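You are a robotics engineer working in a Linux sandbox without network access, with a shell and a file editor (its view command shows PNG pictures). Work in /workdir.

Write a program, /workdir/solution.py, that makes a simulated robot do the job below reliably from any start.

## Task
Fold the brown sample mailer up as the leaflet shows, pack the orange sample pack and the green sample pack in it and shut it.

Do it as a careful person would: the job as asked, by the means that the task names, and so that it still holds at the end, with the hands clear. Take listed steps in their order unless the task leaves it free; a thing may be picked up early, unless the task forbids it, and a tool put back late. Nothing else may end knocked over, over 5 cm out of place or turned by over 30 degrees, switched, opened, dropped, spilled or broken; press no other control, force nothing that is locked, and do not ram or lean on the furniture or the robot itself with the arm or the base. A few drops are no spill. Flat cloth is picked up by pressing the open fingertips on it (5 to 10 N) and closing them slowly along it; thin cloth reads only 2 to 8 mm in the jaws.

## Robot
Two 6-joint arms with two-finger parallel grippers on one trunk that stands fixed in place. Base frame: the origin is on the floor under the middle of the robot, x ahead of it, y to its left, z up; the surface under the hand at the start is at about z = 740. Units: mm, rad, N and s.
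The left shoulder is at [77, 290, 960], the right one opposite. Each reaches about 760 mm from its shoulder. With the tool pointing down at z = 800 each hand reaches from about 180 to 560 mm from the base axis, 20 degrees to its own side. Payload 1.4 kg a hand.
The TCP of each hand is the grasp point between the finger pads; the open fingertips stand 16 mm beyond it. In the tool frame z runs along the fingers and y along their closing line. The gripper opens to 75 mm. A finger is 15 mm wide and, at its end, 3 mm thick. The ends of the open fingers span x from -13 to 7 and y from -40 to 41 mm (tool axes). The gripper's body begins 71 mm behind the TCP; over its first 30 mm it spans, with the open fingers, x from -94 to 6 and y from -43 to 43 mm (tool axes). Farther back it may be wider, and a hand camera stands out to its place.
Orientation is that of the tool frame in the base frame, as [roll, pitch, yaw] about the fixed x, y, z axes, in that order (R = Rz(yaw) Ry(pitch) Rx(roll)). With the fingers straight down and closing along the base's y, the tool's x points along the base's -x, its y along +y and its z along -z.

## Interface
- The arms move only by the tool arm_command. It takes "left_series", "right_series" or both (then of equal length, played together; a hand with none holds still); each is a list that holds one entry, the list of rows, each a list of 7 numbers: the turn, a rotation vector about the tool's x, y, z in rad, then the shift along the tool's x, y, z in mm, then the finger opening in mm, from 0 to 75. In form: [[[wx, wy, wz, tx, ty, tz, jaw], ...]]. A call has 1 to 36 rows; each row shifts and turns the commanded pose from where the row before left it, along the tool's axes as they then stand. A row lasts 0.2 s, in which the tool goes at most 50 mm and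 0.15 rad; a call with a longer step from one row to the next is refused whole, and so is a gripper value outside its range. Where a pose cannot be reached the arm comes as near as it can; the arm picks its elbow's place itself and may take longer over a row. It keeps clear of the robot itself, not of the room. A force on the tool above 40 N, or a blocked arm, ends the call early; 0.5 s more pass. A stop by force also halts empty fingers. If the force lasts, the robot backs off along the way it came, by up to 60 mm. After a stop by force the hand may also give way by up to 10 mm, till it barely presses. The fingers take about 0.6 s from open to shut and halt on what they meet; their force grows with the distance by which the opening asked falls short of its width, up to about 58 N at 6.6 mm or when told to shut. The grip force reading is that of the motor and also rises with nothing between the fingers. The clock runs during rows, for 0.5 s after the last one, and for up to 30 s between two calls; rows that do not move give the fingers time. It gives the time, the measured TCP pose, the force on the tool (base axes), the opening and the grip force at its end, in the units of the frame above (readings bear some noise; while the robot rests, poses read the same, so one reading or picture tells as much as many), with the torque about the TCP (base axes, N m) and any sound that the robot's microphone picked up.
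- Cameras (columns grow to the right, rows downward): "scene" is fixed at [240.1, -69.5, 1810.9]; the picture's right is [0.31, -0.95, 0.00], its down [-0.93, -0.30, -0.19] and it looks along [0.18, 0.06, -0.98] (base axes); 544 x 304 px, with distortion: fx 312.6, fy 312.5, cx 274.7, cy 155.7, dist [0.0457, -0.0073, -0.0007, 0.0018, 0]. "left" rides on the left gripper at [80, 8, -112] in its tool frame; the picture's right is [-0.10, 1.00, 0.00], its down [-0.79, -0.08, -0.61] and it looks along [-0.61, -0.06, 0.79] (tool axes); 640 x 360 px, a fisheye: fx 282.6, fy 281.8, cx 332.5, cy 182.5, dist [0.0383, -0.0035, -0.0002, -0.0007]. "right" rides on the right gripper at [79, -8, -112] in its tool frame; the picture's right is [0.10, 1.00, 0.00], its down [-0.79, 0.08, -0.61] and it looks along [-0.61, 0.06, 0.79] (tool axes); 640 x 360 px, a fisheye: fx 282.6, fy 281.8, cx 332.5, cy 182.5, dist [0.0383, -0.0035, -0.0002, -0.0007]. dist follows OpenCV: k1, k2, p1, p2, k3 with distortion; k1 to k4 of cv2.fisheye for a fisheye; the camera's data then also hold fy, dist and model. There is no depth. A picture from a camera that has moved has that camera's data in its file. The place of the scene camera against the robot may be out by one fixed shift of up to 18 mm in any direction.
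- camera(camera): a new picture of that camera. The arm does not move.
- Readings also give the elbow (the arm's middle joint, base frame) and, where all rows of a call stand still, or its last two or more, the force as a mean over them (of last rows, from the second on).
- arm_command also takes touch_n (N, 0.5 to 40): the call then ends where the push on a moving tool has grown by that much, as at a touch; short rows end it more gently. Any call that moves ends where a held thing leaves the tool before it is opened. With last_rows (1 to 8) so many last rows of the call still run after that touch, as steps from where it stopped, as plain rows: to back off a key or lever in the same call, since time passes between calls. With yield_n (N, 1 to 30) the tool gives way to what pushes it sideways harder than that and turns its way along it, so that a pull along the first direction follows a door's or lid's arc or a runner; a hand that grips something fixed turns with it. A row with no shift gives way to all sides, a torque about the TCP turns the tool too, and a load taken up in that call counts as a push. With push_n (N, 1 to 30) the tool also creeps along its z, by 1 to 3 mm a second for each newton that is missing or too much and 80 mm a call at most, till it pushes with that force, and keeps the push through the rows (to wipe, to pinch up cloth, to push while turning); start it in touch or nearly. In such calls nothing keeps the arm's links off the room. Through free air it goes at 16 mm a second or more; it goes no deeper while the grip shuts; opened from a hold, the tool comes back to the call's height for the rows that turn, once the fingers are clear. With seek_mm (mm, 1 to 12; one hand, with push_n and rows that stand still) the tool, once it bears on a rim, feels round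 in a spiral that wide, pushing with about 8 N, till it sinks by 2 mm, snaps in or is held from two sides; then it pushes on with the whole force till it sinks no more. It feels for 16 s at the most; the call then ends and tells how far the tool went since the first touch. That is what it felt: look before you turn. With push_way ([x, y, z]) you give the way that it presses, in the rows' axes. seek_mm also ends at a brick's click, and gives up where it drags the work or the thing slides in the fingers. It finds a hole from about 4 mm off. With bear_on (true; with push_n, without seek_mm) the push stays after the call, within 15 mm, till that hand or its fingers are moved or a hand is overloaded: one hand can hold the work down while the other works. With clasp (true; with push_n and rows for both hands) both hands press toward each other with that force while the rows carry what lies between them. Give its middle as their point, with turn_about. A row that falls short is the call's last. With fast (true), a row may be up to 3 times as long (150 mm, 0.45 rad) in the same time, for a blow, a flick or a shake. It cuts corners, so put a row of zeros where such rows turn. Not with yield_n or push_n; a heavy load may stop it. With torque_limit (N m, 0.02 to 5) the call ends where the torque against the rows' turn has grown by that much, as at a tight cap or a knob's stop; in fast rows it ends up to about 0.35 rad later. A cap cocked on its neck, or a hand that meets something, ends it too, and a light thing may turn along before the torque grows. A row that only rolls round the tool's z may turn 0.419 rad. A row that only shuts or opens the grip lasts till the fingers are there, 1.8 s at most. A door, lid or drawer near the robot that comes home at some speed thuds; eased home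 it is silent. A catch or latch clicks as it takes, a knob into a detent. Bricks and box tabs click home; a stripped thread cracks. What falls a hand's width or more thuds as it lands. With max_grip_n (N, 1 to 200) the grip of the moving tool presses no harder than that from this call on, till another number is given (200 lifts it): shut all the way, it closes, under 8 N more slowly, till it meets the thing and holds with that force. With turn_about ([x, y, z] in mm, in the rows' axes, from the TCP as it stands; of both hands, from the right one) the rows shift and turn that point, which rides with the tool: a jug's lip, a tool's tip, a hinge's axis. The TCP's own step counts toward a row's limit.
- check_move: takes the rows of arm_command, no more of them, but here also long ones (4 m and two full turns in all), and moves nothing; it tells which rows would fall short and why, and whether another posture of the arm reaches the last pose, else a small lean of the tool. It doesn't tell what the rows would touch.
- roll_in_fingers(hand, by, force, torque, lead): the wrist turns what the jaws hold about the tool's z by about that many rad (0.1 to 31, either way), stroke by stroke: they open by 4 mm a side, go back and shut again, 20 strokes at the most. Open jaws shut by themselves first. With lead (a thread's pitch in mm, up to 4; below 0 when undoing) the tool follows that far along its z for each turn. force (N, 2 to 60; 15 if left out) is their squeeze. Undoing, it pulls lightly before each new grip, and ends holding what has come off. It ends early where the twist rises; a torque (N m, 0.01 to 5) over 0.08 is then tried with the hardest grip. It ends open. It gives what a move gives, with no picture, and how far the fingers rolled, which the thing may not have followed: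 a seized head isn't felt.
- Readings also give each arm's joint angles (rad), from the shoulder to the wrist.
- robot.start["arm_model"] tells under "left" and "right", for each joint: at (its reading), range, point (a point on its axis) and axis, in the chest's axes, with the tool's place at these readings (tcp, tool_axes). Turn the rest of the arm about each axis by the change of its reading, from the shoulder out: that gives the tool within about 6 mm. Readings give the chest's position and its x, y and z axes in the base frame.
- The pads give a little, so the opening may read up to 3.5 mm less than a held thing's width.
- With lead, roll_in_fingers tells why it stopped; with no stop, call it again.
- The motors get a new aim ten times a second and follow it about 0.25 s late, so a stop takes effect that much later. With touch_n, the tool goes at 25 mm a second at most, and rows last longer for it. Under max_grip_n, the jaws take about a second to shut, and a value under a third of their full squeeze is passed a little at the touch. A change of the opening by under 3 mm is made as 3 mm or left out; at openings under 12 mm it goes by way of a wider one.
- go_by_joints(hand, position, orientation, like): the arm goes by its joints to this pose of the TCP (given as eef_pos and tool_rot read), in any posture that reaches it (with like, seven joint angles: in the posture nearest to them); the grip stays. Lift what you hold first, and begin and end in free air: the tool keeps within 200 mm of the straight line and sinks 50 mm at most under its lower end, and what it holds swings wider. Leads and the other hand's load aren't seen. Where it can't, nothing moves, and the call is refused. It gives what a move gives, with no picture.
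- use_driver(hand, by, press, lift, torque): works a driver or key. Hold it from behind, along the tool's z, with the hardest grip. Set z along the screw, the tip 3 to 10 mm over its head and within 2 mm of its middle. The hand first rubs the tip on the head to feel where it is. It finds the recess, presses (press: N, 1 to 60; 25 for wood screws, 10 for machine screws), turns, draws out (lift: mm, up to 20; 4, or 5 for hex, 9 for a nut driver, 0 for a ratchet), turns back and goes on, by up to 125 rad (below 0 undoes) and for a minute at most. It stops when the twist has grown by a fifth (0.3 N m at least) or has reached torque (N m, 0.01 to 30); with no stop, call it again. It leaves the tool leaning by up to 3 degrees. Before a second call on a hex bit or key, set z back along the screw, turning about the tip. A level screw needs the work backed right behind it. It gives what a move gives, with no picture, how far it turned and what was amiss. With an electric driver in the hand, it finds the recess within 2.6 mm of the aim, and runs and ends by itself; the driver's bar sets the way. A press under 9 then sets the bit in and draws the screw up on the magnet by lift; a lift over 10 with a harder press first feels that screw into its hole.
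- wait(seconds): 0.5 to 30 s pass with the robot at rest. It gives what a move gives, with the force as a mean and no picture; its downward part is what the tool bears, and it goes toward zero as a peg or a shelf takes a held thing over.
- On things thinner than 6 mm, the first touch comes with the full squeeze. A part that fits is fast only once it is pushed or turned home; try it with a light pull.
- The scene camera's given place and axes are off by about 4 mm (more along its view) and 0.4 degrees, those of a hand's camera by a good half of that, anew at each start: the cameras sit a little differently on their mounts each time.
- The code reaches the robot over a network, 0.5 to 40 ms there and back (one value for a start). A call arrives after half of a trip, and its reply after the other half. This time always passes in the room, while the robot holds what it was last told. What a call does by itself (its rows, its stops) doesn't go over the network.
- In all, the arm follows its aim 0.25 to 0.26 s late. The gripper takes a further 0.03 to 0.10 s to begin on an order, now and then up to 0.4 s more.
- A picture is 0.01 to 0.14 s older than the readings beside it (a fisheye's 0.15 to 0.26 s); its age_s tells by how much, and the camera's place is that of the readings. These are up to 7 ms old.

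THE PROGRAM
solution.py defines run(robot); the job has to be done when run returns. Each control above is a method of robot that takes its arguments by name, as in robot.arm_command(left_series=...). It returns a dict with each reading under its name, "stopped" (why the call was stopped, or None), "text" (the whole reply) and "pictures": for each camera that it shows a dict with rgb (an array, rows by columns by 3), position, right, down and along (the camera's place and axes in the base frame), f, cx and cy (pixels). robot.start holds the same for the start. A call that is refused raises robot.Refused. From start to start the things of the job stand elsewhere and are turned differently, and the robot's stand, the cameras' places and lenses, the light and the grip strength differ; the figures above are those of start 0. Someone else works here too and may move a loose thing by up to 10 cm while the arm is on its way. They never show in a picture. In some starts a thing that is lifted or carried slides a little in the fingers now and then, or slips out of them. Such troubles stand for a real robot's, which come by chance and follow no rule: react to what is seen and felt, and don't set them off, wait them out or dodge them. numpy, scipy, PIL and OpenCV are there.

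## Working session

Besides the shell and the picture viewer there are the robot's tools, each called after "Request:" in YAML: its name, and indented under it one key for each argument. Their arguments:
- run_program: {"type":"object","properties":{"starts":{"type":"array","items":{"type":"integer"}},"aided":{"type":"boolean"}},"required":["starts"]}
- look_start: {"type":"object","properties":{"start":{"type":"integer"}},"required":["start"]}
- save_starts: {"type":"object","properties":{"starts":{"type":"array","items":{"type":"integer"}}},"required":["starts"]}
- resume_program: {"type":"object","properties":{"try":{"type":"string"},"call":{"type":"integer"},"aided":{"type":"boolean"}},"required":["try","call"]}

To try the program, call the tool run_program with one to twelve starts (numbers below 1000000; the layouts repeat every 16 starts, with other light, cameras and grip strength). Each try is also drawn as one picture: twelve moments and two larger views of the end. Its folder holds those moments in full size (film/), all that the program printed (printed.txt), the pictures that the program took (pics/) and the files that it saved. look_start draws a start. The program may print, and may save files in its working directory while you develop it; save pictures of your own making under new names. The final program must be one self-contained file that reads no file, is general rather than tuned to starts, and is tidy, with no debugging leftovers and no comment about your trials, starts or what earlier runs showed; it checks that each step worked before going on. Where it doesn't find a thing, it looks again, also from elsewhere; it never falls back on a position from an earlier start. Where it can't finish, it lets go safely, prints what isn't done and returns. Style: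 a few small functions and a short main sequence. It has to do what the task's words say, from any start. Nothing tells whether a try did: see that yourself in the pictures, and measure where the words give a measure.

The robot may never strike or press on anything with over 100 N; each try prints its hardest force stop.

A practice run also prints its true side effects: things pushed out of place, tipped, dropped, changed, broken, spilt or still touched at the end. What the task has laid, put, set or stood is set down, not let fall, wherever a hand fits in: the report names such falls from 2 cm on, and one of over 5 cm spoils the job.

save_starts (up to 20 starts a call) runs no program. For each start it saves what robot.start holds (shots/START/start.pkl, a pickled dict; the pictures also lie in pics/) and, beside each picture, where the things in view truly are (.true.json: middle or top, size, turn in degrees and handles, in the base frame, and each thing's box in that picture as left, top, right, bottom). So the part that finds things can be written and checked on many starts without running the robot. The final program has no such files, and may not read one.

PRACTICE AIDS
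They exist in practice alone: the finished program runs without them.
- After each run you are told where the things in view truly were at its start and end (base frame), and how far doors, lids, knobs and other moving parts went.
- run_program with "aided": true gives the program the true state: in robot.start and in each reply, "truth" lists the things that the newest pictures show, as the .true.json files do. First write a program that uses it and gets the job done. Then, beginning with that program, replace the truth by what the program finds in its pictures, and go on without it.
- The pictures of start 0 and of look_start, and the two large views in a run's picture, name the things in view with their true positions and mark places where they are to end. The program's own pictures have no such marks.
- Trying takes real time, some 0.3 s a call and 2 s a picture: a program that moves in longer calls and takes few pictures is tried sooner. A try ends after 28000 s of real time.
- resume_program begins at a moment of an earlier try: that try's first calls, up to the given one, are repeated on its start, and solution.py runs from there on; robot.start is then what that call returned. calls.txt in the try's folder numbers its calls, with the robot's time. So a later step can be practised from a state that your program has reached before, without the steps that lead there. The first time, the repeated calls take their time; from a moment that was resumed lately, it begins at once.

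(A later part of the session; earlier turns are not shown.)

```bash
cd /workdir; ls; wc -l src/*.py; cat src/a_geom.py src/b_mailer.py
```

```text
dev
pics
runs
shots
solution.py
src
start0
v
  163 src/a_geom.py
   58 src/b_mailer.py
  167 src/b_vision.py
  323 src/c_motion.py
  383 src/d_tray.py
  134 src/e_packs.py
  217 src/f_lid.py
 1445 total
"""Fold a mailer up from its flat blank, put two sample packs in it and shut it."""
import re
from collections import namedtuple
from functools import partial

import cv2
import numpy as np
from scipy.ndimage import map_coordinates
from scipy.optimize import least_squares
from scipy.spatial.transform import Rotation

# ---------------------------------------------------------------- geometry

SIDE = {"left": 1, "right": -1}
OTHER = {"left": "right", "right": "left"}
PACK = {"left": "orange", "right": "green"}
TABLE = 740.0
CARD = 3.0
DOWN = np.diag([-1.0, 1.0, -1.0])
UP = np.array([0.0, 0.0, 1.0])
TIP = np.array([0.0, 0.0, 16.0])
# Where the work is brought (x, y, yaw) so that both arms reach around it, and where the packs wait meanwhile.
FLAT_PLACE, TIPPING_PLACE, TRAY_PLACE = np.array([[358.0, 0, 0], [338, 0, 0], [386, 0, 0]])
TUCK_PLACE, LID_PLACE = np.array([[388.0, 5, -2], [376, 0, -1]])
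ASIDE = {"left": (360.0, 440.0), "right": (400.0, -385.0)}
norm = np.linalg.norm


def sin(deg):
    return np.sin(np.radians(deg))


def cos(deg):
    return np.cos(np.radians(deg))


def turn(vector):
    return Rotation.from_rotvec(vector).as_matrix()


def turn_vector(R):
    return Rotation.from_matrix(R).as_rotvec()


def rx(deg):
    c, s = cos(deg), sin(deg)
    return np.array([[1, 0, 0], [0, c, -s], [0, s, c]])


def ry(deg):
    c, s = cos(deg), sin(deg)
    return np.array([[c, 0, s], [0, 1, 0], [-s, 0, c]])


def rz(deg):
    c, s = cos(deg), sin(deg)
    return np.array([[c, -s, 0], [s, c, 0], [0, 0, 1]])


def compose(a, b):
    """Poses are pairs (position, rotation matrix); b is given in a's frame."""
    return a[0] + a[1] @ b[0], a[1] @ b[1]


def inverse(a):
    return -a[1].T @ a[0], a[1].T


# ---------------------------------------------------------------- arm model (joint angles in degrees)

JOINT_MIN = np.array([-148.0, -88, 2, -88, 2, -118])
JOINT_MAX = np.array([173.0, 118, 175, 88, 178, 118])
FLANGE = np.array([[0, 0, 1.0], [0, 1, 0], [-1, 0, 0]])


def chain(side, q):
    """The TCP pose, and a point on and the direction of each joint's axis."""
    r1 = rz(-side * q[0])
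    r2 = r1 @ ry(q[1])
    r3 = r2 @ ry(q[2] - 90)
    r4 = r3 @ ry(q[3])
    r5 = r4 @ rz(side * (q[4] - 90))
    r6 = r5 @ rx(-side * q[5])
    points = np.cumsum([[60, 300 * side, 960], r1 @ [20, 0, 0], r2 @ [0, 0, 264], r3 @ [245, 0, 60],
                        r4 @ [74, 0, 0], [0, 0, 0]], axis=0)
    axes = np.array([[0, 0, -side], r1[:, 1], r1[:, 1], r1[:, 1], side * r4[:, 2], -side * r5[:, 0]])
    return (points[5] + r6 @ [166.3, 0, -44], r6 @ FLANGE), points, axes


def joints_for(side, pose):
    """Joint angles for a TCP pose, and the room left to the nearest limit (below 0: out of reach)."""
    p, R = pose
    wrist = p - R @ [44, 0, 166.3] - [60, 300 * side, 960]
    heading = np.degrees(np.arctan2(wrist[1], wrist[0]))
    M = rz(-heading) @ R @ FLANGE.T
    yaw, pitch = np.degrees([np.arcsin(np.clip(M[1, 0], -1, 1)), np.arctan2(-M[2, 0], M[0, 0])])
    M = rz(-yaw) @ ry(-pitch) @ M
    roll = np.degrees(np.arctan2(M[2, 1], M[1, 1]))
    r, _, z = [np.hypot(wrist[0], wrist[1]) - 20, 0, wrist[2]] - ry(pitch) @ [74, 0, 0]
    a, b = 264.0, np.hypot(245, 60)
    d = np.hypot(r, z)
    shoulder = np.degrees(np.arctan2(r, z) - np.arccos(np.clip((a * a + d * d - b * b) / (2 * a * d), -1, 1)))
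    elbow = np.degrees(np.arccos(np.clip((d * d - a * a - b * b) / (2 * a * b), -1, 1)) + np.arctan2(60, 245))
    q = np.array([-side * heading, shoulder, elbow, pitch - shoulder - elbow + 90, 90 + side * yaw, -side * roll])
    return q, min((q - JOINT_MIN).min(), (JOINT_MAX - q).min(), a + b - d)


def error_modes(side, q):
    """Columns: how each possible flaw of the arm shifts (mm) and turns (rad) the TCP."""
    (p, R), points, axes = chain(side, q)

    def twist(axis, centre):
        return np.radians(np.r_[np.cross(axis, p - centre), axis])

    masses = [1.25, 0.85, 0.46, 0.35, 0.6]
    centres = np.vstack([(points[1:4] + points[2:5]) / 2, points[4] + np.outer([20, 75], R[:, 2])])
    load = [axes[i] @ np.cross(masses[i - 1:] @ (centres[i - 1:] - points[i]), [0, 0, -0.00981]) for i in (1, 2, 3)]
    offsets = [twist(a, c) for a, c in zip(axes, points)]
    shifts = [np.r_[a, 0, 0, 0] for a in [*R.T, *np.eye(3)]]
    leans = [twist(a, p) for a in R.T[:2]] + [twist(a, [350, 100 * side, 800]) for a in np.eye(3)]
    return np.array(offsets + shifts + leans + [offsets[i + 1] * (load[i] - m) for i, m in enumerate((7, 4, 0))]).T


ERROR_MEAN = np.r_[np.zeros(15), -1.3, 0, 0.1, 0.2, 0.6]
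ERROR_SPREAD = np.r_[0.7, 1, 1.2, 2, 2, 3, [2.5] * 3, [6] * 3, 1.5, 1.5, 0.8, 0.8, 0.8, 0.07, 0.2, 0.5]


# ---------------------------------------------------------------- cameras

def given_pose(pic):
    u, _, v = np.linalg.svd(np.array([pic["right"], pic["down"], pic["along"]], float).T)
    return np.array(pic["position"], float), u @ v


def project(pic, pose, points):
    X, k = (np.asarray(points, float) - pose[0]) @ pose[1], pic["dist"]
    if pic["model"] == "fisheye":
        r = np.hypot(X[..., 0], X[..., 1]) + 1e-9
        t = np.arctan2(r, X[..., 2])
        g = t * np.polyval([*k[::-1], 1], np.minimum(t, 1.6) ** 2) / r
        x, y = X[..., 0] * g, X[..., 1] * g
    else:
        a, b = X[..., 0] / np.maximum(X[..., 2], 1), X[..., 1] / np.maximum(X[..., 2], 1)
        r2 = np.minimum(a * a + b * b, 3)
        g = np.polyval([k[4], k[1], k[0], 1], r2)
        x = a * g + 2 * k[2] * a * b + k[3] * (r2 + 2 * a * a)
        y = b * g + 2 * k[3] * a * b + k[2] * (r2 + 2 * b * b)
    return np.stack([x * pic["f"] + pic["cx"], y * pic["fy"] + pic["cy"]], -1)


def rays(pic, pose, pixels):
    K = np.array([[pic["f"], 0, pic["cx"]], [0, pic["fy"], pic["cy"]], [0, 0, 1]])
    undistort = cv2.fisheye.undistortPoints if pic["model"] == "fisheye" else cv2.undistortPoints
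    flat = undistort(np.array(pixels, float).reshape(-1, 1, 2), K, np.array(pic["dist"], float)).reshape(-1, 2)
    return np.c_[flat, np.ones(len(flat))] @ pose[1].T


def top_view(pic, pose, xs, ys, z):
    """The picture as it falls on a level plane: rows follow xs, columns ys."""
    X, Y = np.meshgrid(xs, ys, indexing="ij")
    uv = project(pic, pose, np.stack([X, Y, np.full(X.shape, z)], -1)).astype(np.float32)
    return cv2.remap(pic["rgb"], uv[..., 0], uv[..., 1], cv2.INTER_LINEAR)


# ---------------------------------------------------------------- the mailer
# Mailer frame: origin on the table under the middle of the floor panel, u toward the lid, v to the left.
# A panel: the one it hangs on, a point of their crease, the way from the crease into it, its outline when flat.

def mirrored(half):
    return half + [(u, -v) for u, v in half[::-1]]


EAR = [(65, 94.8), (122.3, 94.8), (119.7, 127.3), (106.3, 151.3), (68, 151.3), (65, 148)]
WING = [(127.5, 86.7), (127.5, 93), (129, 98), (138, 112.5), (157.5, 129.2), (178.3, 140.4), (218.2, 140.4), (237.6, 86.7)]
INNER = [(-58.8, 168), (-56, 227.8), (-46, 227.8), (-45, 231), (-21, 231), (-20, 227.8)]
PANELS = {"floor": (None, (0, 0), (1, 0), mirrored([(-61.5, 98.2), (61.5, 98.2)])),
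          "front": ("floor", (-61.5, 0), (-1, 0), mirrored([(-113.5, 3), (-117, 8), (-124, 10), (-124, 94.8), (-61.5, 94.8)])),
          "back": ("floor", (61.5, 0), (1, 0), mirrored([(61.5, 94.8), (124.6, 94.8)])),
          "lid": ("back", (124.6, 0), (1, 0), mirrored([(124.6, 86.7), (244, 86.7)])),
          "tuck": ("lid", (244, 0), (1, 0), mirrored([(244, 82.8), (284, 81.8), (295, 74.6), (300.4, 62.5)]))}
for _hand, _side in SIDE.items():
    for _name, _parent, _crease, _outline in (
            ("front ear", "front", 94.8, [(-u, v) for u, v in EAR]), ("back ear", "back", 94.8, EAR), ("wing", "lid", 86.7, WING),
            ("outer", "floor", 98.2, [(-63, 98.2), (-63, 161), (63, 161), (63, 98.2)]),
            ("rim", _hand + " outer", 161, [(-59.1, 161), (-58.8, 168), (58.8, 168), (59.1, 161)]),
            ("inner", _hand + " rim", 168, INNER + [(-u, v) for u, v in INNER[::-1]])):
        PANELS[_hand + " " + _name] = _parent, (0, _crease * _side), (0, _side), [(u, v * _side) for u, v in _outline]


def fold(angles):
    """Each panel's pose (from its flat place to its folded one) at these crease angles; those left out are 0."""
    poses = {None: (np.zeros(3), np.eye(3))}
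    for name, (parent, crease, way, _) in PANELS.items():
        R, pivot = turn(np.radians(angles.get(name, 0)) * np.array([way[1], -way[0], 0])), np.array([*crease, CARD / 2])
        poses[name] = compose(poses[parent], (pivot - R @ pivot, R))
    return poses


def frame(place):
    return np.array([place[0], place[1], TABLE]), rz(place[2])


def folded(shape, owner, points):
    """Where points of the flat blank are in the base frame. A shape is x, y, yaw and then the creases' angles."""
    poses = fold(dict(zip(CREASES, shape[3:])))
    p, R = (np.array(part)[owner] for part in zip(*[compose(frame(shape), poses[name]) for name in PANELS]))
    return p + np.einsum("nij,nj->ni", R, points)


def edge_samples():
    """Along all panels' sides: the panel's number, a point and the direction there that leads off the panel."""
    for owner, (_, _, _, outline) in enumerate(PANELS.values()):
        polygon = np.array(outline if cv2.contourArea(np.float32(outline), True) < 0 else outline[::-1], float)
        for a, b in zip(polygon, np.roll(polygon, -1, 0)):
            n = int(norm(b - a) // 4)
            for i in range(n):
                yield owner, [*(a + (b - a) * (i + 0.5) / n), CARD], [a[1] - b[1], b[0] - a[0], 0] / norm(b - a)


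CREASES = list(PANELS)[1:]
OWNER, EDGE_POINTS, EDGE_NORMALS = map(np.array, zip(*edge_samples()))
```

```bash
cd /workdir; cat src/c_motion.py
```

```text
# ---------------------------------------------------------------- moving the hands

FRICTION = np.array([0.05, 0.27, 0.25, 0.52, 0.53, 0.5])
STIFFNESS = np.radians([240e3, 240e3, 240e3, 15e3, 15e3, 9e3])
FREE = np.zeros(6)
HAND_CORNERS = np.array([[x, y * s, z] for x, y, z in ((98, 22, -110), (6, 62, -60), (-94, 62, -70), (-85, 45, -170)) for s in (1, -1)])
TRUNK_FRONT, TRUNK_TOP = 170, 870


class Failed(Exception):
    pass


def check(good, trouble):
    if not good:
        raise Failed(trouble)


class Stop(namedtuple("Stop", "p R jaw load")):
    """A point of a hand's way, in the mailer frame: the fingertips' middle, the tool's axes, the opening, and the
    force and torque (N, N mm) that the hand is to exert there."""

    def moved(self, shift):
        return self._replace(p=self.p + shift)


class Arm:
    """What one arm was last told, and how its true pose differs from the one that it reads."""

    def __init__(self, hand, state):
        self.hand, self.side = hand, SIDE[hand]
        self.flaws, self.mount = ERROR_MEAN.copy(), MOUNT[hand]
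        self.jaw = float(np.clip(state[hand + "_finger_gap"], 0, 75))
        self.restart(state)

    def restart(self, state):
        self.told = self.read(state)
        self.q = joints_for(self.side, self.told)[0]
        self.lead, self.trim = np.zeros(6), np.zeros(3)
        self.aim, self.load = self.true(self.told), FREE

    def recover(self, state):
        """After a stop under load the standing command is not quite known; at rest in free air the reading tells it."""
        self.told = compose(compose(self.read(state), inverse(chain(self.side, self.q)[0])), self.told)

    def read(self, state):
        return (np.array(state[self.hand + "_eef_pos"], float),
                Rotation.from_euler("xyz", state[self.hand + "_tool_rot"]).as_matrix())

    def error(self, pose):
        return error_modes(self.side, joints_for(self.side, pose)[0]) @ self.flaws

    def true(self, read):
        e = self.error(read)
        return read[0] + e[:3], turn(e[3:]) @ read[1]

    def reading_for(self, pose):
        read = pose
        for _ in range(2):
            e = self.error(read)
            read = pose[0] - e[:3], turn(-e[3:]) @ pose[1]
        return read

    def room(self, pose):
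        return joints_for(self.side, self.reading_for(pose))[1]

    def row(self, pose, jaw, load):
        """The next row toward a true pose; each joint is led by as much as friction and the load hold it back."""
        load = self.load + (load - self.load) / max(1, norm((load - self.load)[:3]) / 8)
        p, R = self.reading_for(pose)
        q = joints_for(self.side, (p + self.trim, R))[0]
        self.lead = np.clip(self.lead + (q - self.q) / 0.15, -1, 1)
        _, points, axes = chain(self.side, q)
        ahead = FRICTION * self.lead + np.c_[np.cross(axes, p - points), axes] @ load / STIFFNESS
        told = chain(self.side, np.clip(q + ahead, JOINT_MIN + 0.5, JOINT_MAX - 0.5))[0]
        shift, R = compose(inverse(self.told), told)
        w = turn_vector(R)
        shift, w = shift / max(1, norm(shift) / 49), w / max(1, norm(w) / 0.148)
        self.told = compose(self.told, (shift, turn(w)))
        self.q, self.aim, self.jaw, self.load = q, pose, jaw, load
        return [float(x) for x in (*w, *shift, jaw)]


class Cell:
    """The two arms and the mailer's place. Hand poses are those of the fingertips' middle in the mailer frame."""

    def __init__(self, robot):
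        self.robot, self.state = robot, robot.start
        self.arms = {hand: Arm(hand, robot.start) for hand in SIDE}
        self.place, self.angles, self.seen, self.locked, self.clicks = np.zeros(3), {}, {}, {}, 0
        self.scene = given_pose(robot.start["pictures"]["scene"])
        self.pitch_on_pack = dict.fromkeys(SIDE, 0)

    def frame(self):
        return frame(self.place)

    def shape(self):
        return np.r_[self.place, [self.angles.get(name, 0) for name in CREASES]]

    def to_base(self, p, R):
        return compose(self.frame(), (np.asarray(p, float) - R @ TIP, R))

    def from_base(self, pose):
        p, R = compose(inverse(self.frame()), pose)
        return p + R @ TIP, R

    def aim(self, hand):
        return self.from_base(self.arms[hand].aim)

    def tip(self, hand):
        arm = self.arms[hand]
        return self.from_base(arm.true(arm.read(self.state)))

    def gap(self, hand):
        return self.state[hand + "_finger_gap"]

    def pressure(self, hand):
        return self.state[hand + "_wrist_force"][2]

    def room(self, hand, stop):
        """Degrees to the nearest joint limit, or a like measure for the hand's distance from the trunk if that is less."""
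        p, R = self.to_base(stop.p, stop.R)
        x, _, z = (p + HAND_CORNERS @ R.T).T
        return min(self.arms[hand].room((p, R)), np.maximum(x - TRUNK_FRONT, z - TRUNK_TOP).min() / 4)

    def line(self, hand, stops, speed=100):
        """Rows' poses, openings and loads on straight lines through the stops."""
        arm, path = self.arms[hand], []
        (p0, R0), jaw0, load0 = self.aim(hand), arm.jaw, arm.load
        for p, R, jaw, load in stops:
            w, load = turn_vector(R0.T @ R), (load.reshape(2, 3) @ self.frame()[1].T).ravel()
            n = int(max(norm(p - p0) / (0.2 * speed), norm(w) / min(0.11, 0.002 * speed), norm((load - load0)[:3]) / 8))
            for t in np.arange(1, n + 2) / (n + 1):
                path.append((self.to_base(p0 + (p - p0) * t, R0 @ turn(w * t)), jaw0 + (jaw - jaw0) * t,
                             load0 + (load - load0) * t))
            p0, R0, jaw0, load0 = p, R, jaw, load
        return path

    def swing(self, hand, pose, jaw):
        """Rows' poses that go by the joints to a TCP pose in the base frame."""
        arm = self.arms[hand]
        q0, q1 = (joints_for(arm.side, arm.reading_for(p))[0] for p in (arm.aim, pose))
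        n = 1
        while True:
            poses = [chain(arm.side, q0 + (q1 - q0) * i / n)[0] for i in range(n + 1)]
            longest = max(max(norm(a[0] - b[0]) / 38, norm(turn_vector(a[1].T @ b[1])) / 0.115)
                          for a, b in zip(poses, poses[1:]))
            if longest <= 1:
                return [(arm.true(p), jaw, FREE) for p in poses[1:]]
            n = int(n * longest) + 1

    def play(self, paths, rest=0, **options):
        """Send the hands along their paths. Card that slides off the pads ends a call; the rest is then sent anew."""
        for hand, path in paths.items():
            check(all(self.arms[hand].room(pose) > -12 for pose, _, _ in path), "the %s hand does not reach there" % hand)
        first, n = 0, max(map(len, paths.values())) + rest
        while first < n:
            series = {hand + "_series": [[self.arms[hand].row(*path[min(i, len(path) - 1)])
                                          for i in range(first, min(n, first + 36))]] for hand, path in paths.items()}
            self.state = self.robot.arm_command(**series, **options)
            self.clicks += str(self.state.get("heard")).count("click")
            stop = self.state["stopped"] or ("out of reach" if "out of reach" in self.state["text"] else "")
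            for hand, arm in self.arms.items() if stop else ():
                paths.setdefault(hand, [(arm.aim, arm.jaw, arm.load)])
                arm.restart(self.state)
            if "left the tool" in stop:
                first += int(re.search(r"row (\d+)|$", stop).group(1) or 36)
                n = max(n, first + 4)
            elif stop:
                raise Failed("a move was stopped: " + stop)
            else:
                first += 36

    def go(self, hand, *stops, speed=100, rest=0, **options):
        self.play({hand: self.line(hand, stops, speed)}, rest, **options)

    def go_both(self, stops_of_side, hands=SIDE, speed=100, rest=0, **options):
        self.play({hand: self.line(hand, stops_of_side(SIDE[hand]), speed) for hand in hands}, rest, **options)

    def travel(self, rest=0, **stops):
        self.play({hand: self.swing(hand, self.to_base(p, R), jaw) for hand, (p, R, jaw, _) in stops.items()}, rest)

    def grip(self, hand, jaw, force=200):
        arm = self.arms[hand]
        self.play({hand: [(arm.aim, jaw, arm.load)]}, rest=2, max_grip_n=force)
        return self.gap(hand)

    def wait(self, seconds):
        self.state = self.robot.wait(seconds=seconds)

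    def settle(self, hand, within):
        """Trim the command till the fingertips rest where they are aimed."""
        arm = self.arms[hand]
        for _ in range(4):
            miss = self.aim(hand)[0] - self.tip(hand)[0]
            if norm(miss) < within:
                break
            arm.trim = np.clip(arm.trim + 0.9 * self.frame()[1] @ miss, -8, 8)
            self.play({hand: [(arm.aim, arm.jaw, arm.load)]}, rest=1)

    def picture(self, camera):
        return self.robot.camera(camera=camera)["pictures"][camera]

    def view(self, camera):
        arm = self.arms.get(camera)
        return self.picture(camera), compose(arm.true(arm.read(self.state)), arm.mount) if arm else self.scene, (1, 0.15)


def tool(yaw, pitch=0, roll=0):
    """Fingers down with the camera on the -u side, then leaned (pitch > 0: the tips toward the camera's side;
    roll > 0: the tips to the left as the camera sees it) and turned about the vertical."""
    return rz(yaw) @ rx(roll) @ ry(pitch) @ DOWN


def free(point, R, jaw=0):
    return Stop(np.array(point, float), R, jaw, FREE)


def at(point, R, gap=0, finger=0, push=(0, 0, 0)):
    """A stop that puts a fingertip (finger: 1 or -1 along the tool's y, 0 for both) over the point with its lowest
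    corner at the point's height, and pushes there with the given force."""
    tip = R @ [0, finger * (gap / 2 + 1.4), 0]
    sag = 6.5 * abs(R[2, 0]) + (1.4 if finger else gap / 2 + 2.8) * abs(R[2, 1])
    return Stop(np.add(point, sag * UP) - tip, R, gap, np.r_[push, np.cross(tip + R @ TIP, push)])


# ---------------------------------------------------------------- measuring

def watch_pose(hand):
    return np.array([400.0, 227 * SIDE[hand], 979]), tool(-90 * SIDE[hand], -28)


def watch(cell, *hands):
    cell.play({h: cell.swing(h, watch_pose(h), 75) for h in hands}, rest=2, max_grip_n=200)


def blank_from_above(cell):
    pic = cell.picture("scene")
    place, score = find_blank(pic, given_pose(pic))
    check(score > 0.3, "the flat mailer is not to be seen")
    flat = np.zeros(len(CREASES))
    return pic, fit_mailer([(pic, given_pose(pic), (0, 0))], np.r_[place, flat], np.r_[20, 20, 8, flat], (6, 3, 2))[0][:3]


def calibrate(cell):
    """Find the flat blank and measure arms and cameras on it; once more if it has been moved meanwhile."""
    cell.angles, cell.seen = dict.fromkeys(CREASES, 0), {}
    watch(cell, *SIDE)
    pic, place = blank_from_above(cell)
    for _ in range(3):
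        cell.place = before = place
        survey(cell)
        pic, place = blank_from_above(cell)
        if norm((place - before) * [1, 1, 3]) < 5:
            cell.scene = fit_mailer([(pic, given_pose(pic), (12, 0.5))], cell.shape(), 0, (10, 6, 3, 2))[1][0][1]
            return
    raise Failed("the mailer does not lie still")


def survey(cell):
    """Look at the flat blank from poses like those of the work; fit the arms' flaws and the blank's place."""
    shots = []
    for hand, arm in cell.arms.items():
        s, taken = arm.side, [(cell.picture(hand), arm.read(cell.state))]
        for x, y, z, yaw, pitch, roll in ((520, 110, 120, -90, -20, 0), (400, 20, 100, -90, -30, 0), (300, -20, 100, -90, -10, 0),
                                          (400, 0, 130, 0, 0, 0), (420, 70, 90, 80, 35, 0), (420, 60, 110, 30, 0, -35),
                                          (390, 150, 110, 0, -25, -40), (400, 95, 120, 0, -40, 0), (370, 200, 80, 0, -5, 0)):
            cell.play({hand: cell.swing(hand, (np.array([x, y * s, TABLE + z]), tool(yaw * s, pitch, roll * s)), 75)}, rest=3)
            taken.append((cell.picture(hand), arm.read(cell.state)))
        watch(cell, hand)
        arm.mount = camera_mount(hand, [pic for pic, _ in taken])
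        for pic, read in taken:
            shape, (view,) = fit_mailer([(pic, compose(arm.true(read), arm.mount), (20, 5))], cell.shape(), 0, (40, 25, 15, 8, 4, 2))
            matches = outline_matches(*view[:2], shape, 2)
            if len(matches[0]) > 90:
                shots.append((arm, pic, read, error_modes(s, joints_for(s, read)[0]), matches))
                adjust(cell, shots)


def adjust(cell, shots):
    n = len(ERROR_MEAN)

    def flaws(x, arm):
        return ERROR_MEAN + ERROR_SPREAD * (x[3:3 + n] if arm.side > 0 else x[3 + n:])

    def residuals(x):
        out = []
        for arm, pic, read, modes, (_, points, uv, normals) in shots:
            e = modes @ flaws(x, arm)
            camera = compose((read[0] + e[:3], turn(e[3:]) @ read[1]), arm.mount)
            out.append(((project(pic, compose(inverse(frame(cell.place + 50 * x[:3])), camera), points) - uv) * normals).sum(1))
        return np.concatenate(out)

    x = robust_step(residuals, robust_step(residuals, np.zeros(3 + 2 * n), 10), 1.5)
    cell.place = cell.place + 50 * x[:3]
    for arm in cell.arms.values():
        read = arm.reading_for(arm.aim)
        arm.flaws = flaws(x, arm)
        arm.aim = arm.true(read)


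def look(cell, *hands):
    """Bring these hands (both, if none is named) to their watch poses and measure the mailer's place and creases."""
    hands = hands or tuple(SIDE)
    watch(cell, *hands)
    cell.angles.update(cell.locked)
    cell.seen.update(cell.locked)
    views, guess = [cell.view(camera) for camera in (*hands, "scene")], cell.shape()
    worked = [i for i, name in enumerate(CREASES, 3) if cell.angles.get(name, 0) != cell.seen.get(name, 0)]
    spread = np.r_[20, 20, 8, np.where(abs(guess[3:]) > 3, 4, 1.0) * [name not in cell.locked for name in CREASES]]
    spread[worked] = 12
    shape, moved = fit_mailer(views, guess, spread)
    if support(shape, moved) < 40 * len(views):
        starts = [guess + np.r_[x, y, yaw, [0] * len(CREASES)] for x in (-50, 0, 50) for y in (-50, 0, 50) for yaw in (-15, 0, 15)]
        shape, moved = max((fit_mailer(views, start, spread) for start in starts), key=lambda fit: support(*fit))
    for i in worked:
        trials = [np.r_[shape[:i], angle, shape[i + 1:]] for angle in range(-56, 130, 7)]
        best = max(trials, key=lambda trial: support(trial, moved, 4))
        if support(best, moved, 4) > support(shape, moved, 4) + 7:
            shape, moved = fit_mailer(views, best, spread, (7, 4, 2, 2))
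    cell.place, cell.angles = shape[:3], dict(zip(CREASES, shape[3:]))
    cell.seen = dict(cell.angles)
```

```bash
cd /workdir; cat src/d_tray.py
```

```text
# ---------------------------------------------------------------- holding and shifting the mailer

def lift(cell, hand, z):
    (p, R), jaw = cell.aim(hand), cell.arms[hand].jaw
    cell.go(hand, free(p + UP, R, jaw), free([*p[:2], max(z, p[2])], R, jaw))


def pin(cell, hand, u, v, R, high, drag=0):
    """Hold the floor down with the shut fingers, with about 25 N."""
    force = 17
    cell.travel(**{hand: at([u, v, high], R)})
    cell.go(hand, at([u, v, 9], R), at([u, v, 4], R))
    for _ in range(4):
        cell.go(hand, at([u, v, CARD], R, push=(drag, 0, -force)))
        if cell.pressure(hand) > 23.5:
            return
        force += min(6, 0.9 * (26 - cell.pressure(hand)))
    check(cell.pressure(hand) > 15, "the fingers do not bear on the floor")


def is_down(cell, hand):
    return cell.aim(hand)[0][2] < 45


def unpin(cell, hand):
    if is_down(cell, hand):
        stop = free(*cell.aim(hand))
        cell.go(hand, stop.moved(UP), stop.moved(30 * UP), stop.moved([0, 45 * SIDE[hand], 105]))
        watch(cell, hand)


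def clamp(cell, hand):
    """Take hold of the finished side wall."""
    s, R = SIDE[hand], tool(0, -50)
    cell.travel(**{hand: at([-20, 200 * s, 110], R, 40)})
    cell.go(hand, at([-30, 95 * s, 90], R, 40), at([-18, 95 * s, 30], R, 40), rest=1)
    check(cell.grip(hand, 0, 25) > 5, "the side wall is not in the jaws")
    cell.go(hand, at([-18, 95 * s, 30], R, push=-5 * UP))


def unclamp(cell, hand):
    s, R = SIDE[hand], tool(0, -44)
    cell.go(hand, free(*cell.aim(hand)))
    cell.grip(hand, 34)
    cell.go(hand, at([-14, 95 * s, 78], R, 34), at([-14, 220 * s, 92], R, 34))
    watch(cell, hand)


def steady(cell, hand):
    """Have this hand hold the mailer while the other works, unless it does so already."""
    if is_down(cell, hand):
        return
    if hand + " outer" in cell.locked:
        clamp(cell, hand)
    else:
        pin(cell, hand, 0, 25 * SIDE[hand], tool(-85 * SIDE[hand], -30), 100)


def slide(cell, goal):
    """Slide the mailer under the fingertips of both hands, which run ahead by as much as it has been seen to lag."""
    lag = {1: 9, -1: 9}

    def spot(place, s):
        return compose(frame(place), (spots[s], DOWN))[0]

    def touch(s, z, force=0, t=0):
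        ahead = cell.frame()[1].T @ ways[s] * lag[s] * t * (force > 0)
        return at(spots[s] + z * UP + ahead, tool(-90 * s - start[2] - move[2] * t, -15), push=-force * UP)

    for _ in range(6):
        start, move = cell.place, goal - cell.place
        if norm(move * [1, 0.8, 3]) < 7:
            return
        spots = {s: rz(-move[2] / 2 - start[2]) @ [0, 100 * s, 0] for s in lag}
        ways = {s: spot(goal, s) - spot(start, s) for s in lag}
        ways = {s: way / max(norm(way), 4) for s, way in ways.items()}
        cell.travel(**{hand: touch(s, 60) for hand, s in SIDE.items()})
        cell.go_both(lambda s: [touch(s, 12)])
        cell.go_both(lambda s: [touch(s, 4), touch(s, CARD, 5)], speed=30)
        paths = {hand: [] for hand in SIDE}
        for t in np.linspace(0, 1, int(norm(move * [1, 1, 2]) / 8) + 6):
            cell.place = start + move * t
            for hand, s in SIDE.items():
                paths[hand].append((cell.to_base(*touch(s, CARD, 5, t)[:2]), 0, cell.arms[hand].load))
        cell.play(paths, rest=1)
        cell.go_both(lambda s: [touch(s, 8, 0, 1), touch(s, 60, 0, 1)])
        look(cell)
        for s in lag:
            lag[s] = np.clip(lag[s] + 0.7 * (spot(goal, s) - spot(cell.place, s)) @ ways[s], 2, 25)
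    check(norm((goal - cell.place) * [1, 0.8, 3]) < 14, "the mailer does not come to its place")


def lay_blank(cell):
    """Bring the blank square in front of the robot and measure the arms on it there."""
    slide(cell, FLAT_PLACE)
    calibrate(cell)


# ---------------------------------------------------------------- folding the tray
# The card springs back by about two fifths, so whatever has to stand by itself is bent well beyond upright.

def pinch_up(cell, hand, name, crease, length, yaw, pitch, top):
    """Start a crease: grip the flat panel from its edge to just behind the crease, press down and roll the hand."""
    way, crease = np.r_[PANELS[name][2], 0.0], np.r_[crease, 0.0]
    outer, jaw = int(np.sign(tool(yaw)[:, 1] @ way)), min(75, length + 12)
    R = tool(yaw, pitch, -3 * outer)

    def rolled(roll):
        behind = np.interp(roll, [0, top], [9, 2])
        stop = at(crease - way * (behind + 1.5) + CARD * UP, tool(yaw, pitch - max(roll, 0) * 0.3, outer * roll),
                  length + behind - roll / 20, -outer, -24 * UP)
        return stop._replace(jaw=length + behind - 3 - roll / 15)

    cell.travel(**{hand: at(crease + way * (length + 8) + 80 * UP, R, jaw, outer)})
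    cell.go(hand, at(crease + way * (length + 8) + 4 * UP, R, jaw, outer), max_grip_n=200)
    cell.settle(hand, 1)
    cell.go(hand, at(crease + way * (length + 7), R, jaw, outer),
            at(crease + way * (length + 1.5), R, jaw, outer, -2 * UP), speed=15)
    cell.go(hand, at(crease + way * (length - jaw - 1.5) + CARD * UP, R, jaw, -outer, -24 * UP), speed=25)
    cell.go(hand, rolled(-3)._replace(jaw=length + 6), rest=2, max_grip_n=16)
    for half in (0, top / 2):
        cell.go(hand, *map(rolled, np.linspace(half, half + top / 2, 4)), speed=40)
    cell.go(hand, rolled(top)._replace(load=rolled(top).load / 3))
    cell.go(hand, at(crease - way * 3 + 4 * UP, rolled(top).R, 75, -outer), rest=2, max_grip_n=200)
    cell.go(hand, at(crease + way * length / 2 + 70 * UP, R, 75))
    cell.angles[name] = top - 25
    look(cell)


def start_side(cell, hand):
    """Turn up the end of the side strip, so that a finger gets under it."""
    pinch_up(cell, hand, hand + " inner", (-10, 168 * SIDE[hand]), 59.8, 0, -8, 40)
    check(cell.angles[hand + " inner"] > 10, "the side strip still lies flat")


def overbend(cell, hand, stop, end, angle, top, flex, most):
    """Follow an end wall's arc to the top angle, pushing the harder the more the hand lags, and let the crease set."""
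    force = 6
    for _ in range(40):
        cell.go(hand, stop(angle, force), speed=40)
        lag = (cell.aim(hand)[0] - cell.tip(hand)[0]) @ [-end * sin(angle), 0, cos(angle)] + flex * force
        if angle == top and (lag < 2 or force >= most):
            break
        force = np.clip(force + np.interp(angle, [110, 150], [0.25, 0.5]) * np.clip(lag, -6, 10), 3, most)
        angle = min(top, angle + 10 * (lag < 8))
    cell.go(hand, stop(angle, force * 0.6))
    cell.wait(7)


def under_lid(a, jaw=26, v=70, back=None, lag=8):
    """The left hand's open fingers around the lid's left edge, when the lid points at a degrees."""
    R = tool(0, -9 - (v - 70) / 7 + np.interp(a, [60, 140], [0, 8]), -np.interp(a, [50, 110, 140], [81, 68, 66]))
    R, back = R @ rz(max(a - lag, 3)), back or a
    return free([61.5 + 63 * cos(back) + 77 * cos(a), v, 63 * sin(back) + 77 * sin(a)] - R @ [6.5, jaw / 2, 0], R, jaw)


def holding_lid(back, a, jaw=0, force=0):
    """The left hand's fingers on the lid, pushing the back wall's top along its arc."""
    up_lid, push = 77 * np.array([cos(a), 0, sin(a)]), force * np.array([-sin(back), 0, cos(back)])
    R = ry(-a) @ tool(0, 28, -90)
    return Stop(up_lid + [61.5 + 63 * cos(back), 68, 1.5 + 63 * sin(back)], R, jaw,
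                np.r_[push, np.cross(R @ TIP - up_lid, push)])


def take_lid(cell):
    """Press the turned-up front wall down, which tips the blank; catch the lid, hold the floor and raise the lid."""
    def press(u, z, roll, jaw, finger, force):
        return at([u, -15, z], tool(90, -25, roll), jaw, finger, -force * UP)

    cell.travel(right=press(-106, 80, -12, 75, 1, 0))
    cell.go("right", press(-106, 30, -12, 75, 1, 0), press(-106, 12, -12, 75, 1, 3), press(-106, 3, -12, 75, 1, 12), speed=50)
    cell.travel(left=under_lid(25, 75, 185))
    cell.go("left", under_lid(4.5, 75, 170), under_lid(4.5, 75), speed=80)
    cell.go("left", under_lid(22), speed=60)
    cell.go("right", press(-30, 3, 0, 75, -1, 18), press(-30, 3, 14, 75, -1, 22), speed=40)
    cell.go("right", press(-30, 3, 14, 20, -1, 22), press(-30, 3, -2, 20, -1, 22), speed=20)
    cell.go("left", *map(under_lid, range(25, 81, 5)), speed=90)
    cell.go("left", holding_lid(80, 87, 14), speed=40)
    cell.angles["back"] = 5
    check(cell.grip("left", 0, 45) > 0.8, "the lid is not in the jaws")


def raise_back(cell):
    for _ in range(3):
        if cell.angles["front"] < 17:
            slide(cell, FLAT_PLACE)
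            pinch_up(cell, "right", "front", (-61.5, 35), 62.5, 90, -14, 45)
    check(cell.angles["front"] > 15, "the front wall still lies flat")
    slide(cell, TIPPING_PLACE)
    take_lid(cell)
    cell.angles.update({"front": 10, "back": 85, "lid": -41, "left back ear": -45, "right back ear": -45})
    overbend(cell, "left", lambda back, force: holding_lid(back, np.interp(back, [80, 105, 150], [87, 76, 80]), 0, force),
             end=1, angle=88, top=164, flex=0.25, most=24)
    cell.go("left", *[holding_lid(back, 80) for back in range(154, 93, -5)], speed=60)
    cell.grip("left", 40)
    cell.go("left", under_lid(72, 50, 70, 94, 0), under_lid(50, 60, 70, 94, 0), under_lid(50, 60, 190, 94, 0))
    lift(cell, "right", 70)
    look(cell)
    check(cell.angles["back"] > 68, "the back wall does not stand")


def behind_front(a, force=5, off=0):
    """The right hand's fingertips under or behind the front wall, pushing it up."""
    upright = np.clip((a - 60) / 40, 0, 1)
    r, outward = 62 - 12 * upright, np.interp(a, [10, 15, 35, 60, 110, 130], [-2, -6, -6, 0, 0, 1])
    z = 1.5 + r * sin(a) - 14 * (1 - upright) - (2 + off) * cos(a) * upright
    push = [force * sin(a) - outward * cos(a), 0, (force * cos(a) + outward * sin(a)) * np.clip((a - 15) / 15, 0, 1)]
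    return at([-61.5 - r * cos(a) - (4 + off) * sin(a), -25, max(1, z)], tool(90, -43, -12), push=push)


def raise_front(cell):
    slide(cell, TRAY_PLACE)
    if cell.angles["front"] < 9:
        pinch_up(cell, "right", "front", (-61.5, 35), 62.5, 90, -14, 35)
    R = behind_front(0).R
    cell.travel(right=at([-135, -25, 70], R), left=at([20, 220, 130], tool(-45, -35)))
    pin(cell, "left", 16, 8, tool(-90, -44), 80, drag=-2)
    cell.go("right", at([-131, -25, 10], R))
    cell.go("right", at([-131, -25, 2], R), *map(behind_front, range(10, 46, 5)), speed=40)
    cell.angles.update({"front": 88, "left front ear": -24, "right front ear": -24})
    overbend(cell, "right", behind_front, end=-1, angle=46, top=156, flex=0.15, most=17)
    cell.go("right", *[behind_front(a, 0, 8) for a in range(145, 75, -10)], speed=80)
    lift(cell, "right", 100)
    look(cell, "right")
    check(cell.angles["front"] > 70, "the front wall does not stand")


def behind_ear(s, end, a, r=42, off=0, dv=0, z=None):
    """Shut fingers behind an ear (end: 1 back, -1 front) that is turned in by a degrees, r from its crease."""
    lean = np.interp(a, [-40, -5, 35, 100, 150], [3, 17, 17, -15, -24] if end > 0 else [0, 16, 16, 0, 0])
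    yaw = np.interp(a, [20, 100], [93, 82]) if end > 0 else 76
    R = ry(end * lean) @ tool(yaw * s, np.interp(a, [-40, 0, 90], [40, 36, 32]))
    point = [end * (61.5 - r * sin(a) + (off + 4) * cos(a)), s * (94.8 + dv + r * cos(a) + (off + 1.5) * sin(a)),
             z or np.interp(a, [-40, 0, 70, 160], [34, 24, 30, 16])]
    return free(point - R @ [6.5, 0, 0], R)


def fold_ear(cell, hand, end):
    s = SIDE[hand]
    behind = partial(behind_ear, s, end)
    outside = behind(-55, 62, dv=45)
    cell.travel(**{hand: at([outside.p[0] * 0.7, 230 * s, 130], tool(20 * s, 5))})
    cell.travel(**{hand: outside.moved(30 * UP)})
    cell.go(hand, behind(-65, 62, dv=20), behind(-65, 62, dv=-12), behind(-45, 56, dv=-18), behind(-20, 56, dv=-18), speed=70)
    cell.go(hand, *[behind(a, np.interp(a, [30, 70], [38, 42])) for a in np.linspace(0, 162, 28)], speed=50, rest=3)
    cell.wait(5)
    cell.go(hand, *[behind(a, off=3, z=16) for a in (130, 110, 90, 70)], behind(60, dv=60, z=50))


def fold_ears(cell, hand):
    if is_down(cell, hand):
        unpin(cell, hand)
        look(cell)
    steady(cell, OTHER[hand])
    look(cell, hand)
    for end, name in ((-1, hand + " front ear"), (1, hand + " back ear")):
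        for _ in range(2):
            if cell.angles[name] < 70:
                cell.angles[name] = 90
                fold_ear(cell, hand, end)
                look(cell, hand)
        check(cell.angles[name] > 70, "the %s does not stay in" % name)


def draw_ends_together(cell):
    """Squeeze the tops of the two left ears toward each other, which draws both end walls inward."""
    R = tool(86, 50)

    def astride(z, jaw, force=0):
        return at([2, 72, z], R, jaw, push=-force * UP)

    cell.travel(left=at([0, 170, 90], R, 72))
    cell.go("left", at([0, 150, 85], R, 72), astride(80, 72))
    cell.go("left", astride(66, 72), astride(58, 72, 5), speed=30)
    cell.go("left", astride(55, 56, 8), astride(52, 38, 9), speed=8, rest=1)
    cell.go("left", astride(80, 38), at([0, 170, 110], R))
    cell.angles.update(front=90, back=90)


def ease_end_out(cell, end):
    """Push an end wall that leans inward to just beyond upright."""
    def inside(u, z=52):
        return free([end * u, 54, z], tool(76, 20))

    cell.travel(left=at([0, 170, 110], tool(76, 20)))
    cell.go("left", inside(10, 100), inside(40, 90), inside(44))
    cell.go("left", inside(48), speed=20)
    cell.settle("left", 0.7)
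    cell.go("left", inside(56), speed=15, rest=1)
    cell.go("left", inside(45), inside(20, 100), at([0, 170, 120], tool(60, 20)))


def square_ends(cell):
    """The inner walls only go down between end walls that stand upright or lean out a little."""
    for _ in range(5):
        low, high = sorted([cell.angles["front"], cell.angles["back"]])
        if low > 85 and high < 90.3:
            return
        cell.travel(left=at([0, 230, 130], tool(20, 5)))
        if low < 85:
            draw_ends_together(cell)
        else:
            ease_end_out(cell, 1 if high == cell.angles["back"] else -1)
        look(cell, "left")
    check(all(84 < cell.angles[end] < 91 for end in ("front", "back")), "the end walls are not upright")


def raise_side(cell, hand):
    """Get the shut fingers under the end of the side strip and swing it upright."""
    s = SIDE[hand]

    def under(a, r):
        R = tool(0, np.interp(a, [40, 90], [-22, -47]), -s * np.interp(a, [0, 30, 90], [47, 50, 30]))
        return at([np.interp(a, [40, 90], [-3, 17]), s * (101 + r * cos(a)), r * sin(a)], R)

    cell.travel(**{hand: under(30, 165)})
    cell.go(hand, under(6, 150))
    cell.go(hand, under(0.8, 140), speed=40)
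    cell.settle(hand, 1)
    cell.go(hand, under(0.9, 122), speed=40)
    cell.go(hand, *[under(a, np.interp(a, [5, 30, 90], [119, 112, 108])) for a in (*range(5, 85, 10), 87)], speed=80)


def roll_side(cell, hand):
    """The inner finger (at v, z) rolls the strip over the ears while the outer one (at w) backs the outer wall."""
    s = SIDE[hand]
    way = [(81, 111, 101, 28), (69, 107, 107, 27), (60, 99, 112, 25), (52, 89, 114, 23), (47, 78, 113, 22), (46, 64, 112, 20),
           (48, 49, 110, 16), (55, 35, 104, 12), (66, 25, 102, 6), (78, 21, 102, 2), (87, 20, 100, 0)]
    cell.go(hand, *[at([20, s * v, z], tool(0, -47, -roll * s), (w - v) / cos(roll), -s) for v, z, w, roll in way],
            speed=50, rest=1)


def lock_tabs(cell, hand):
    """With the fingers astride the wall, the gripper's body presses its top down till the tabs click into the floor.
    The fingers keep the inner wall over the slots, so lightly that it can still slide."""
    s, clicks = SIDE[hand], cell.clicks

    def astride(z, force, jaw, outward=0):
        return Stop(np.array([24, (101 - max(jaw, 10) / 2) * s, z]), tool(0, -47), jaw, np.r_[0, outward * s, -force, 0, 0, 0.0])

    def press(jaw, enough, outward=0):
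        for i in range(12):
            cell.go(hand, astride(max(10, 13.7 - 0.6 * i), 2.5 + 2 * i, jaw, outward), speed=20, rest=2)
            if cell.clicks > clicks or i and cell.pressure(hand) > enough:
                return

    cell.go(hand, astride(16, 0, 13), astride(14, 2, 19), speed=20, max_grip_n=200)
    press(19, 23)
    for squeeze in (3, 4, 2, 5, 3, 6, 4, 8, 3, 5):
        cell.go(hand, astride(17, 0, 14), speed=20)
        cell.go(hand, astride(17, 0, 0), rest=8, max_grip_n=squeeze)
        cell.go(hand, astride(16, 0, 0, 8), speed=20, rest=3)
        check(cell.gap(hand) > 6, "the side wall is not in the jaws")
        if cell.state[hand + "_grasp_force"] < 15:
            press(0, 26, 8)
        if cell.clicks > clicks:
            break
    check(cell.clicks > clicks, "the tabs do not click")
    cell.go(hand, astride(12.5, 6, 14), rest=2)
    cell.go(hand, astride(9, 3, 14))
    cell.go(hand, astride(9, 3, 0), rest=2, max_grip_n=25)


def close_side(cell, hand):
    unpin(cell, hand)
    steady(cell, OTHER[hand])
    look(cell, hand)
    check(cell.angles[hand + " outer"] < 25, "the side wall is half rolled and loose")
    cell.angles[hand + " outer"] = 20
    raise_side(cell, hand)
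    roll_side(cell, hand)
    lock_tabs(cell, hand)
    cell.locked.update({hand + " outer": 90, hand + " rim": 88, hand + " inner": 91, hand + " front ear": 90, hand + " back ear": 90})
    cell.angles.update(cell.locked)


def release_tray(cell):
    for hand in ("right", "left"):
        if is_down(cell, hand):
            cell.go(hand, free(*cell.aim(hand)).moved(9 * UP), speed=20)
            unclamp(cell, hand)
    look(cell)
```

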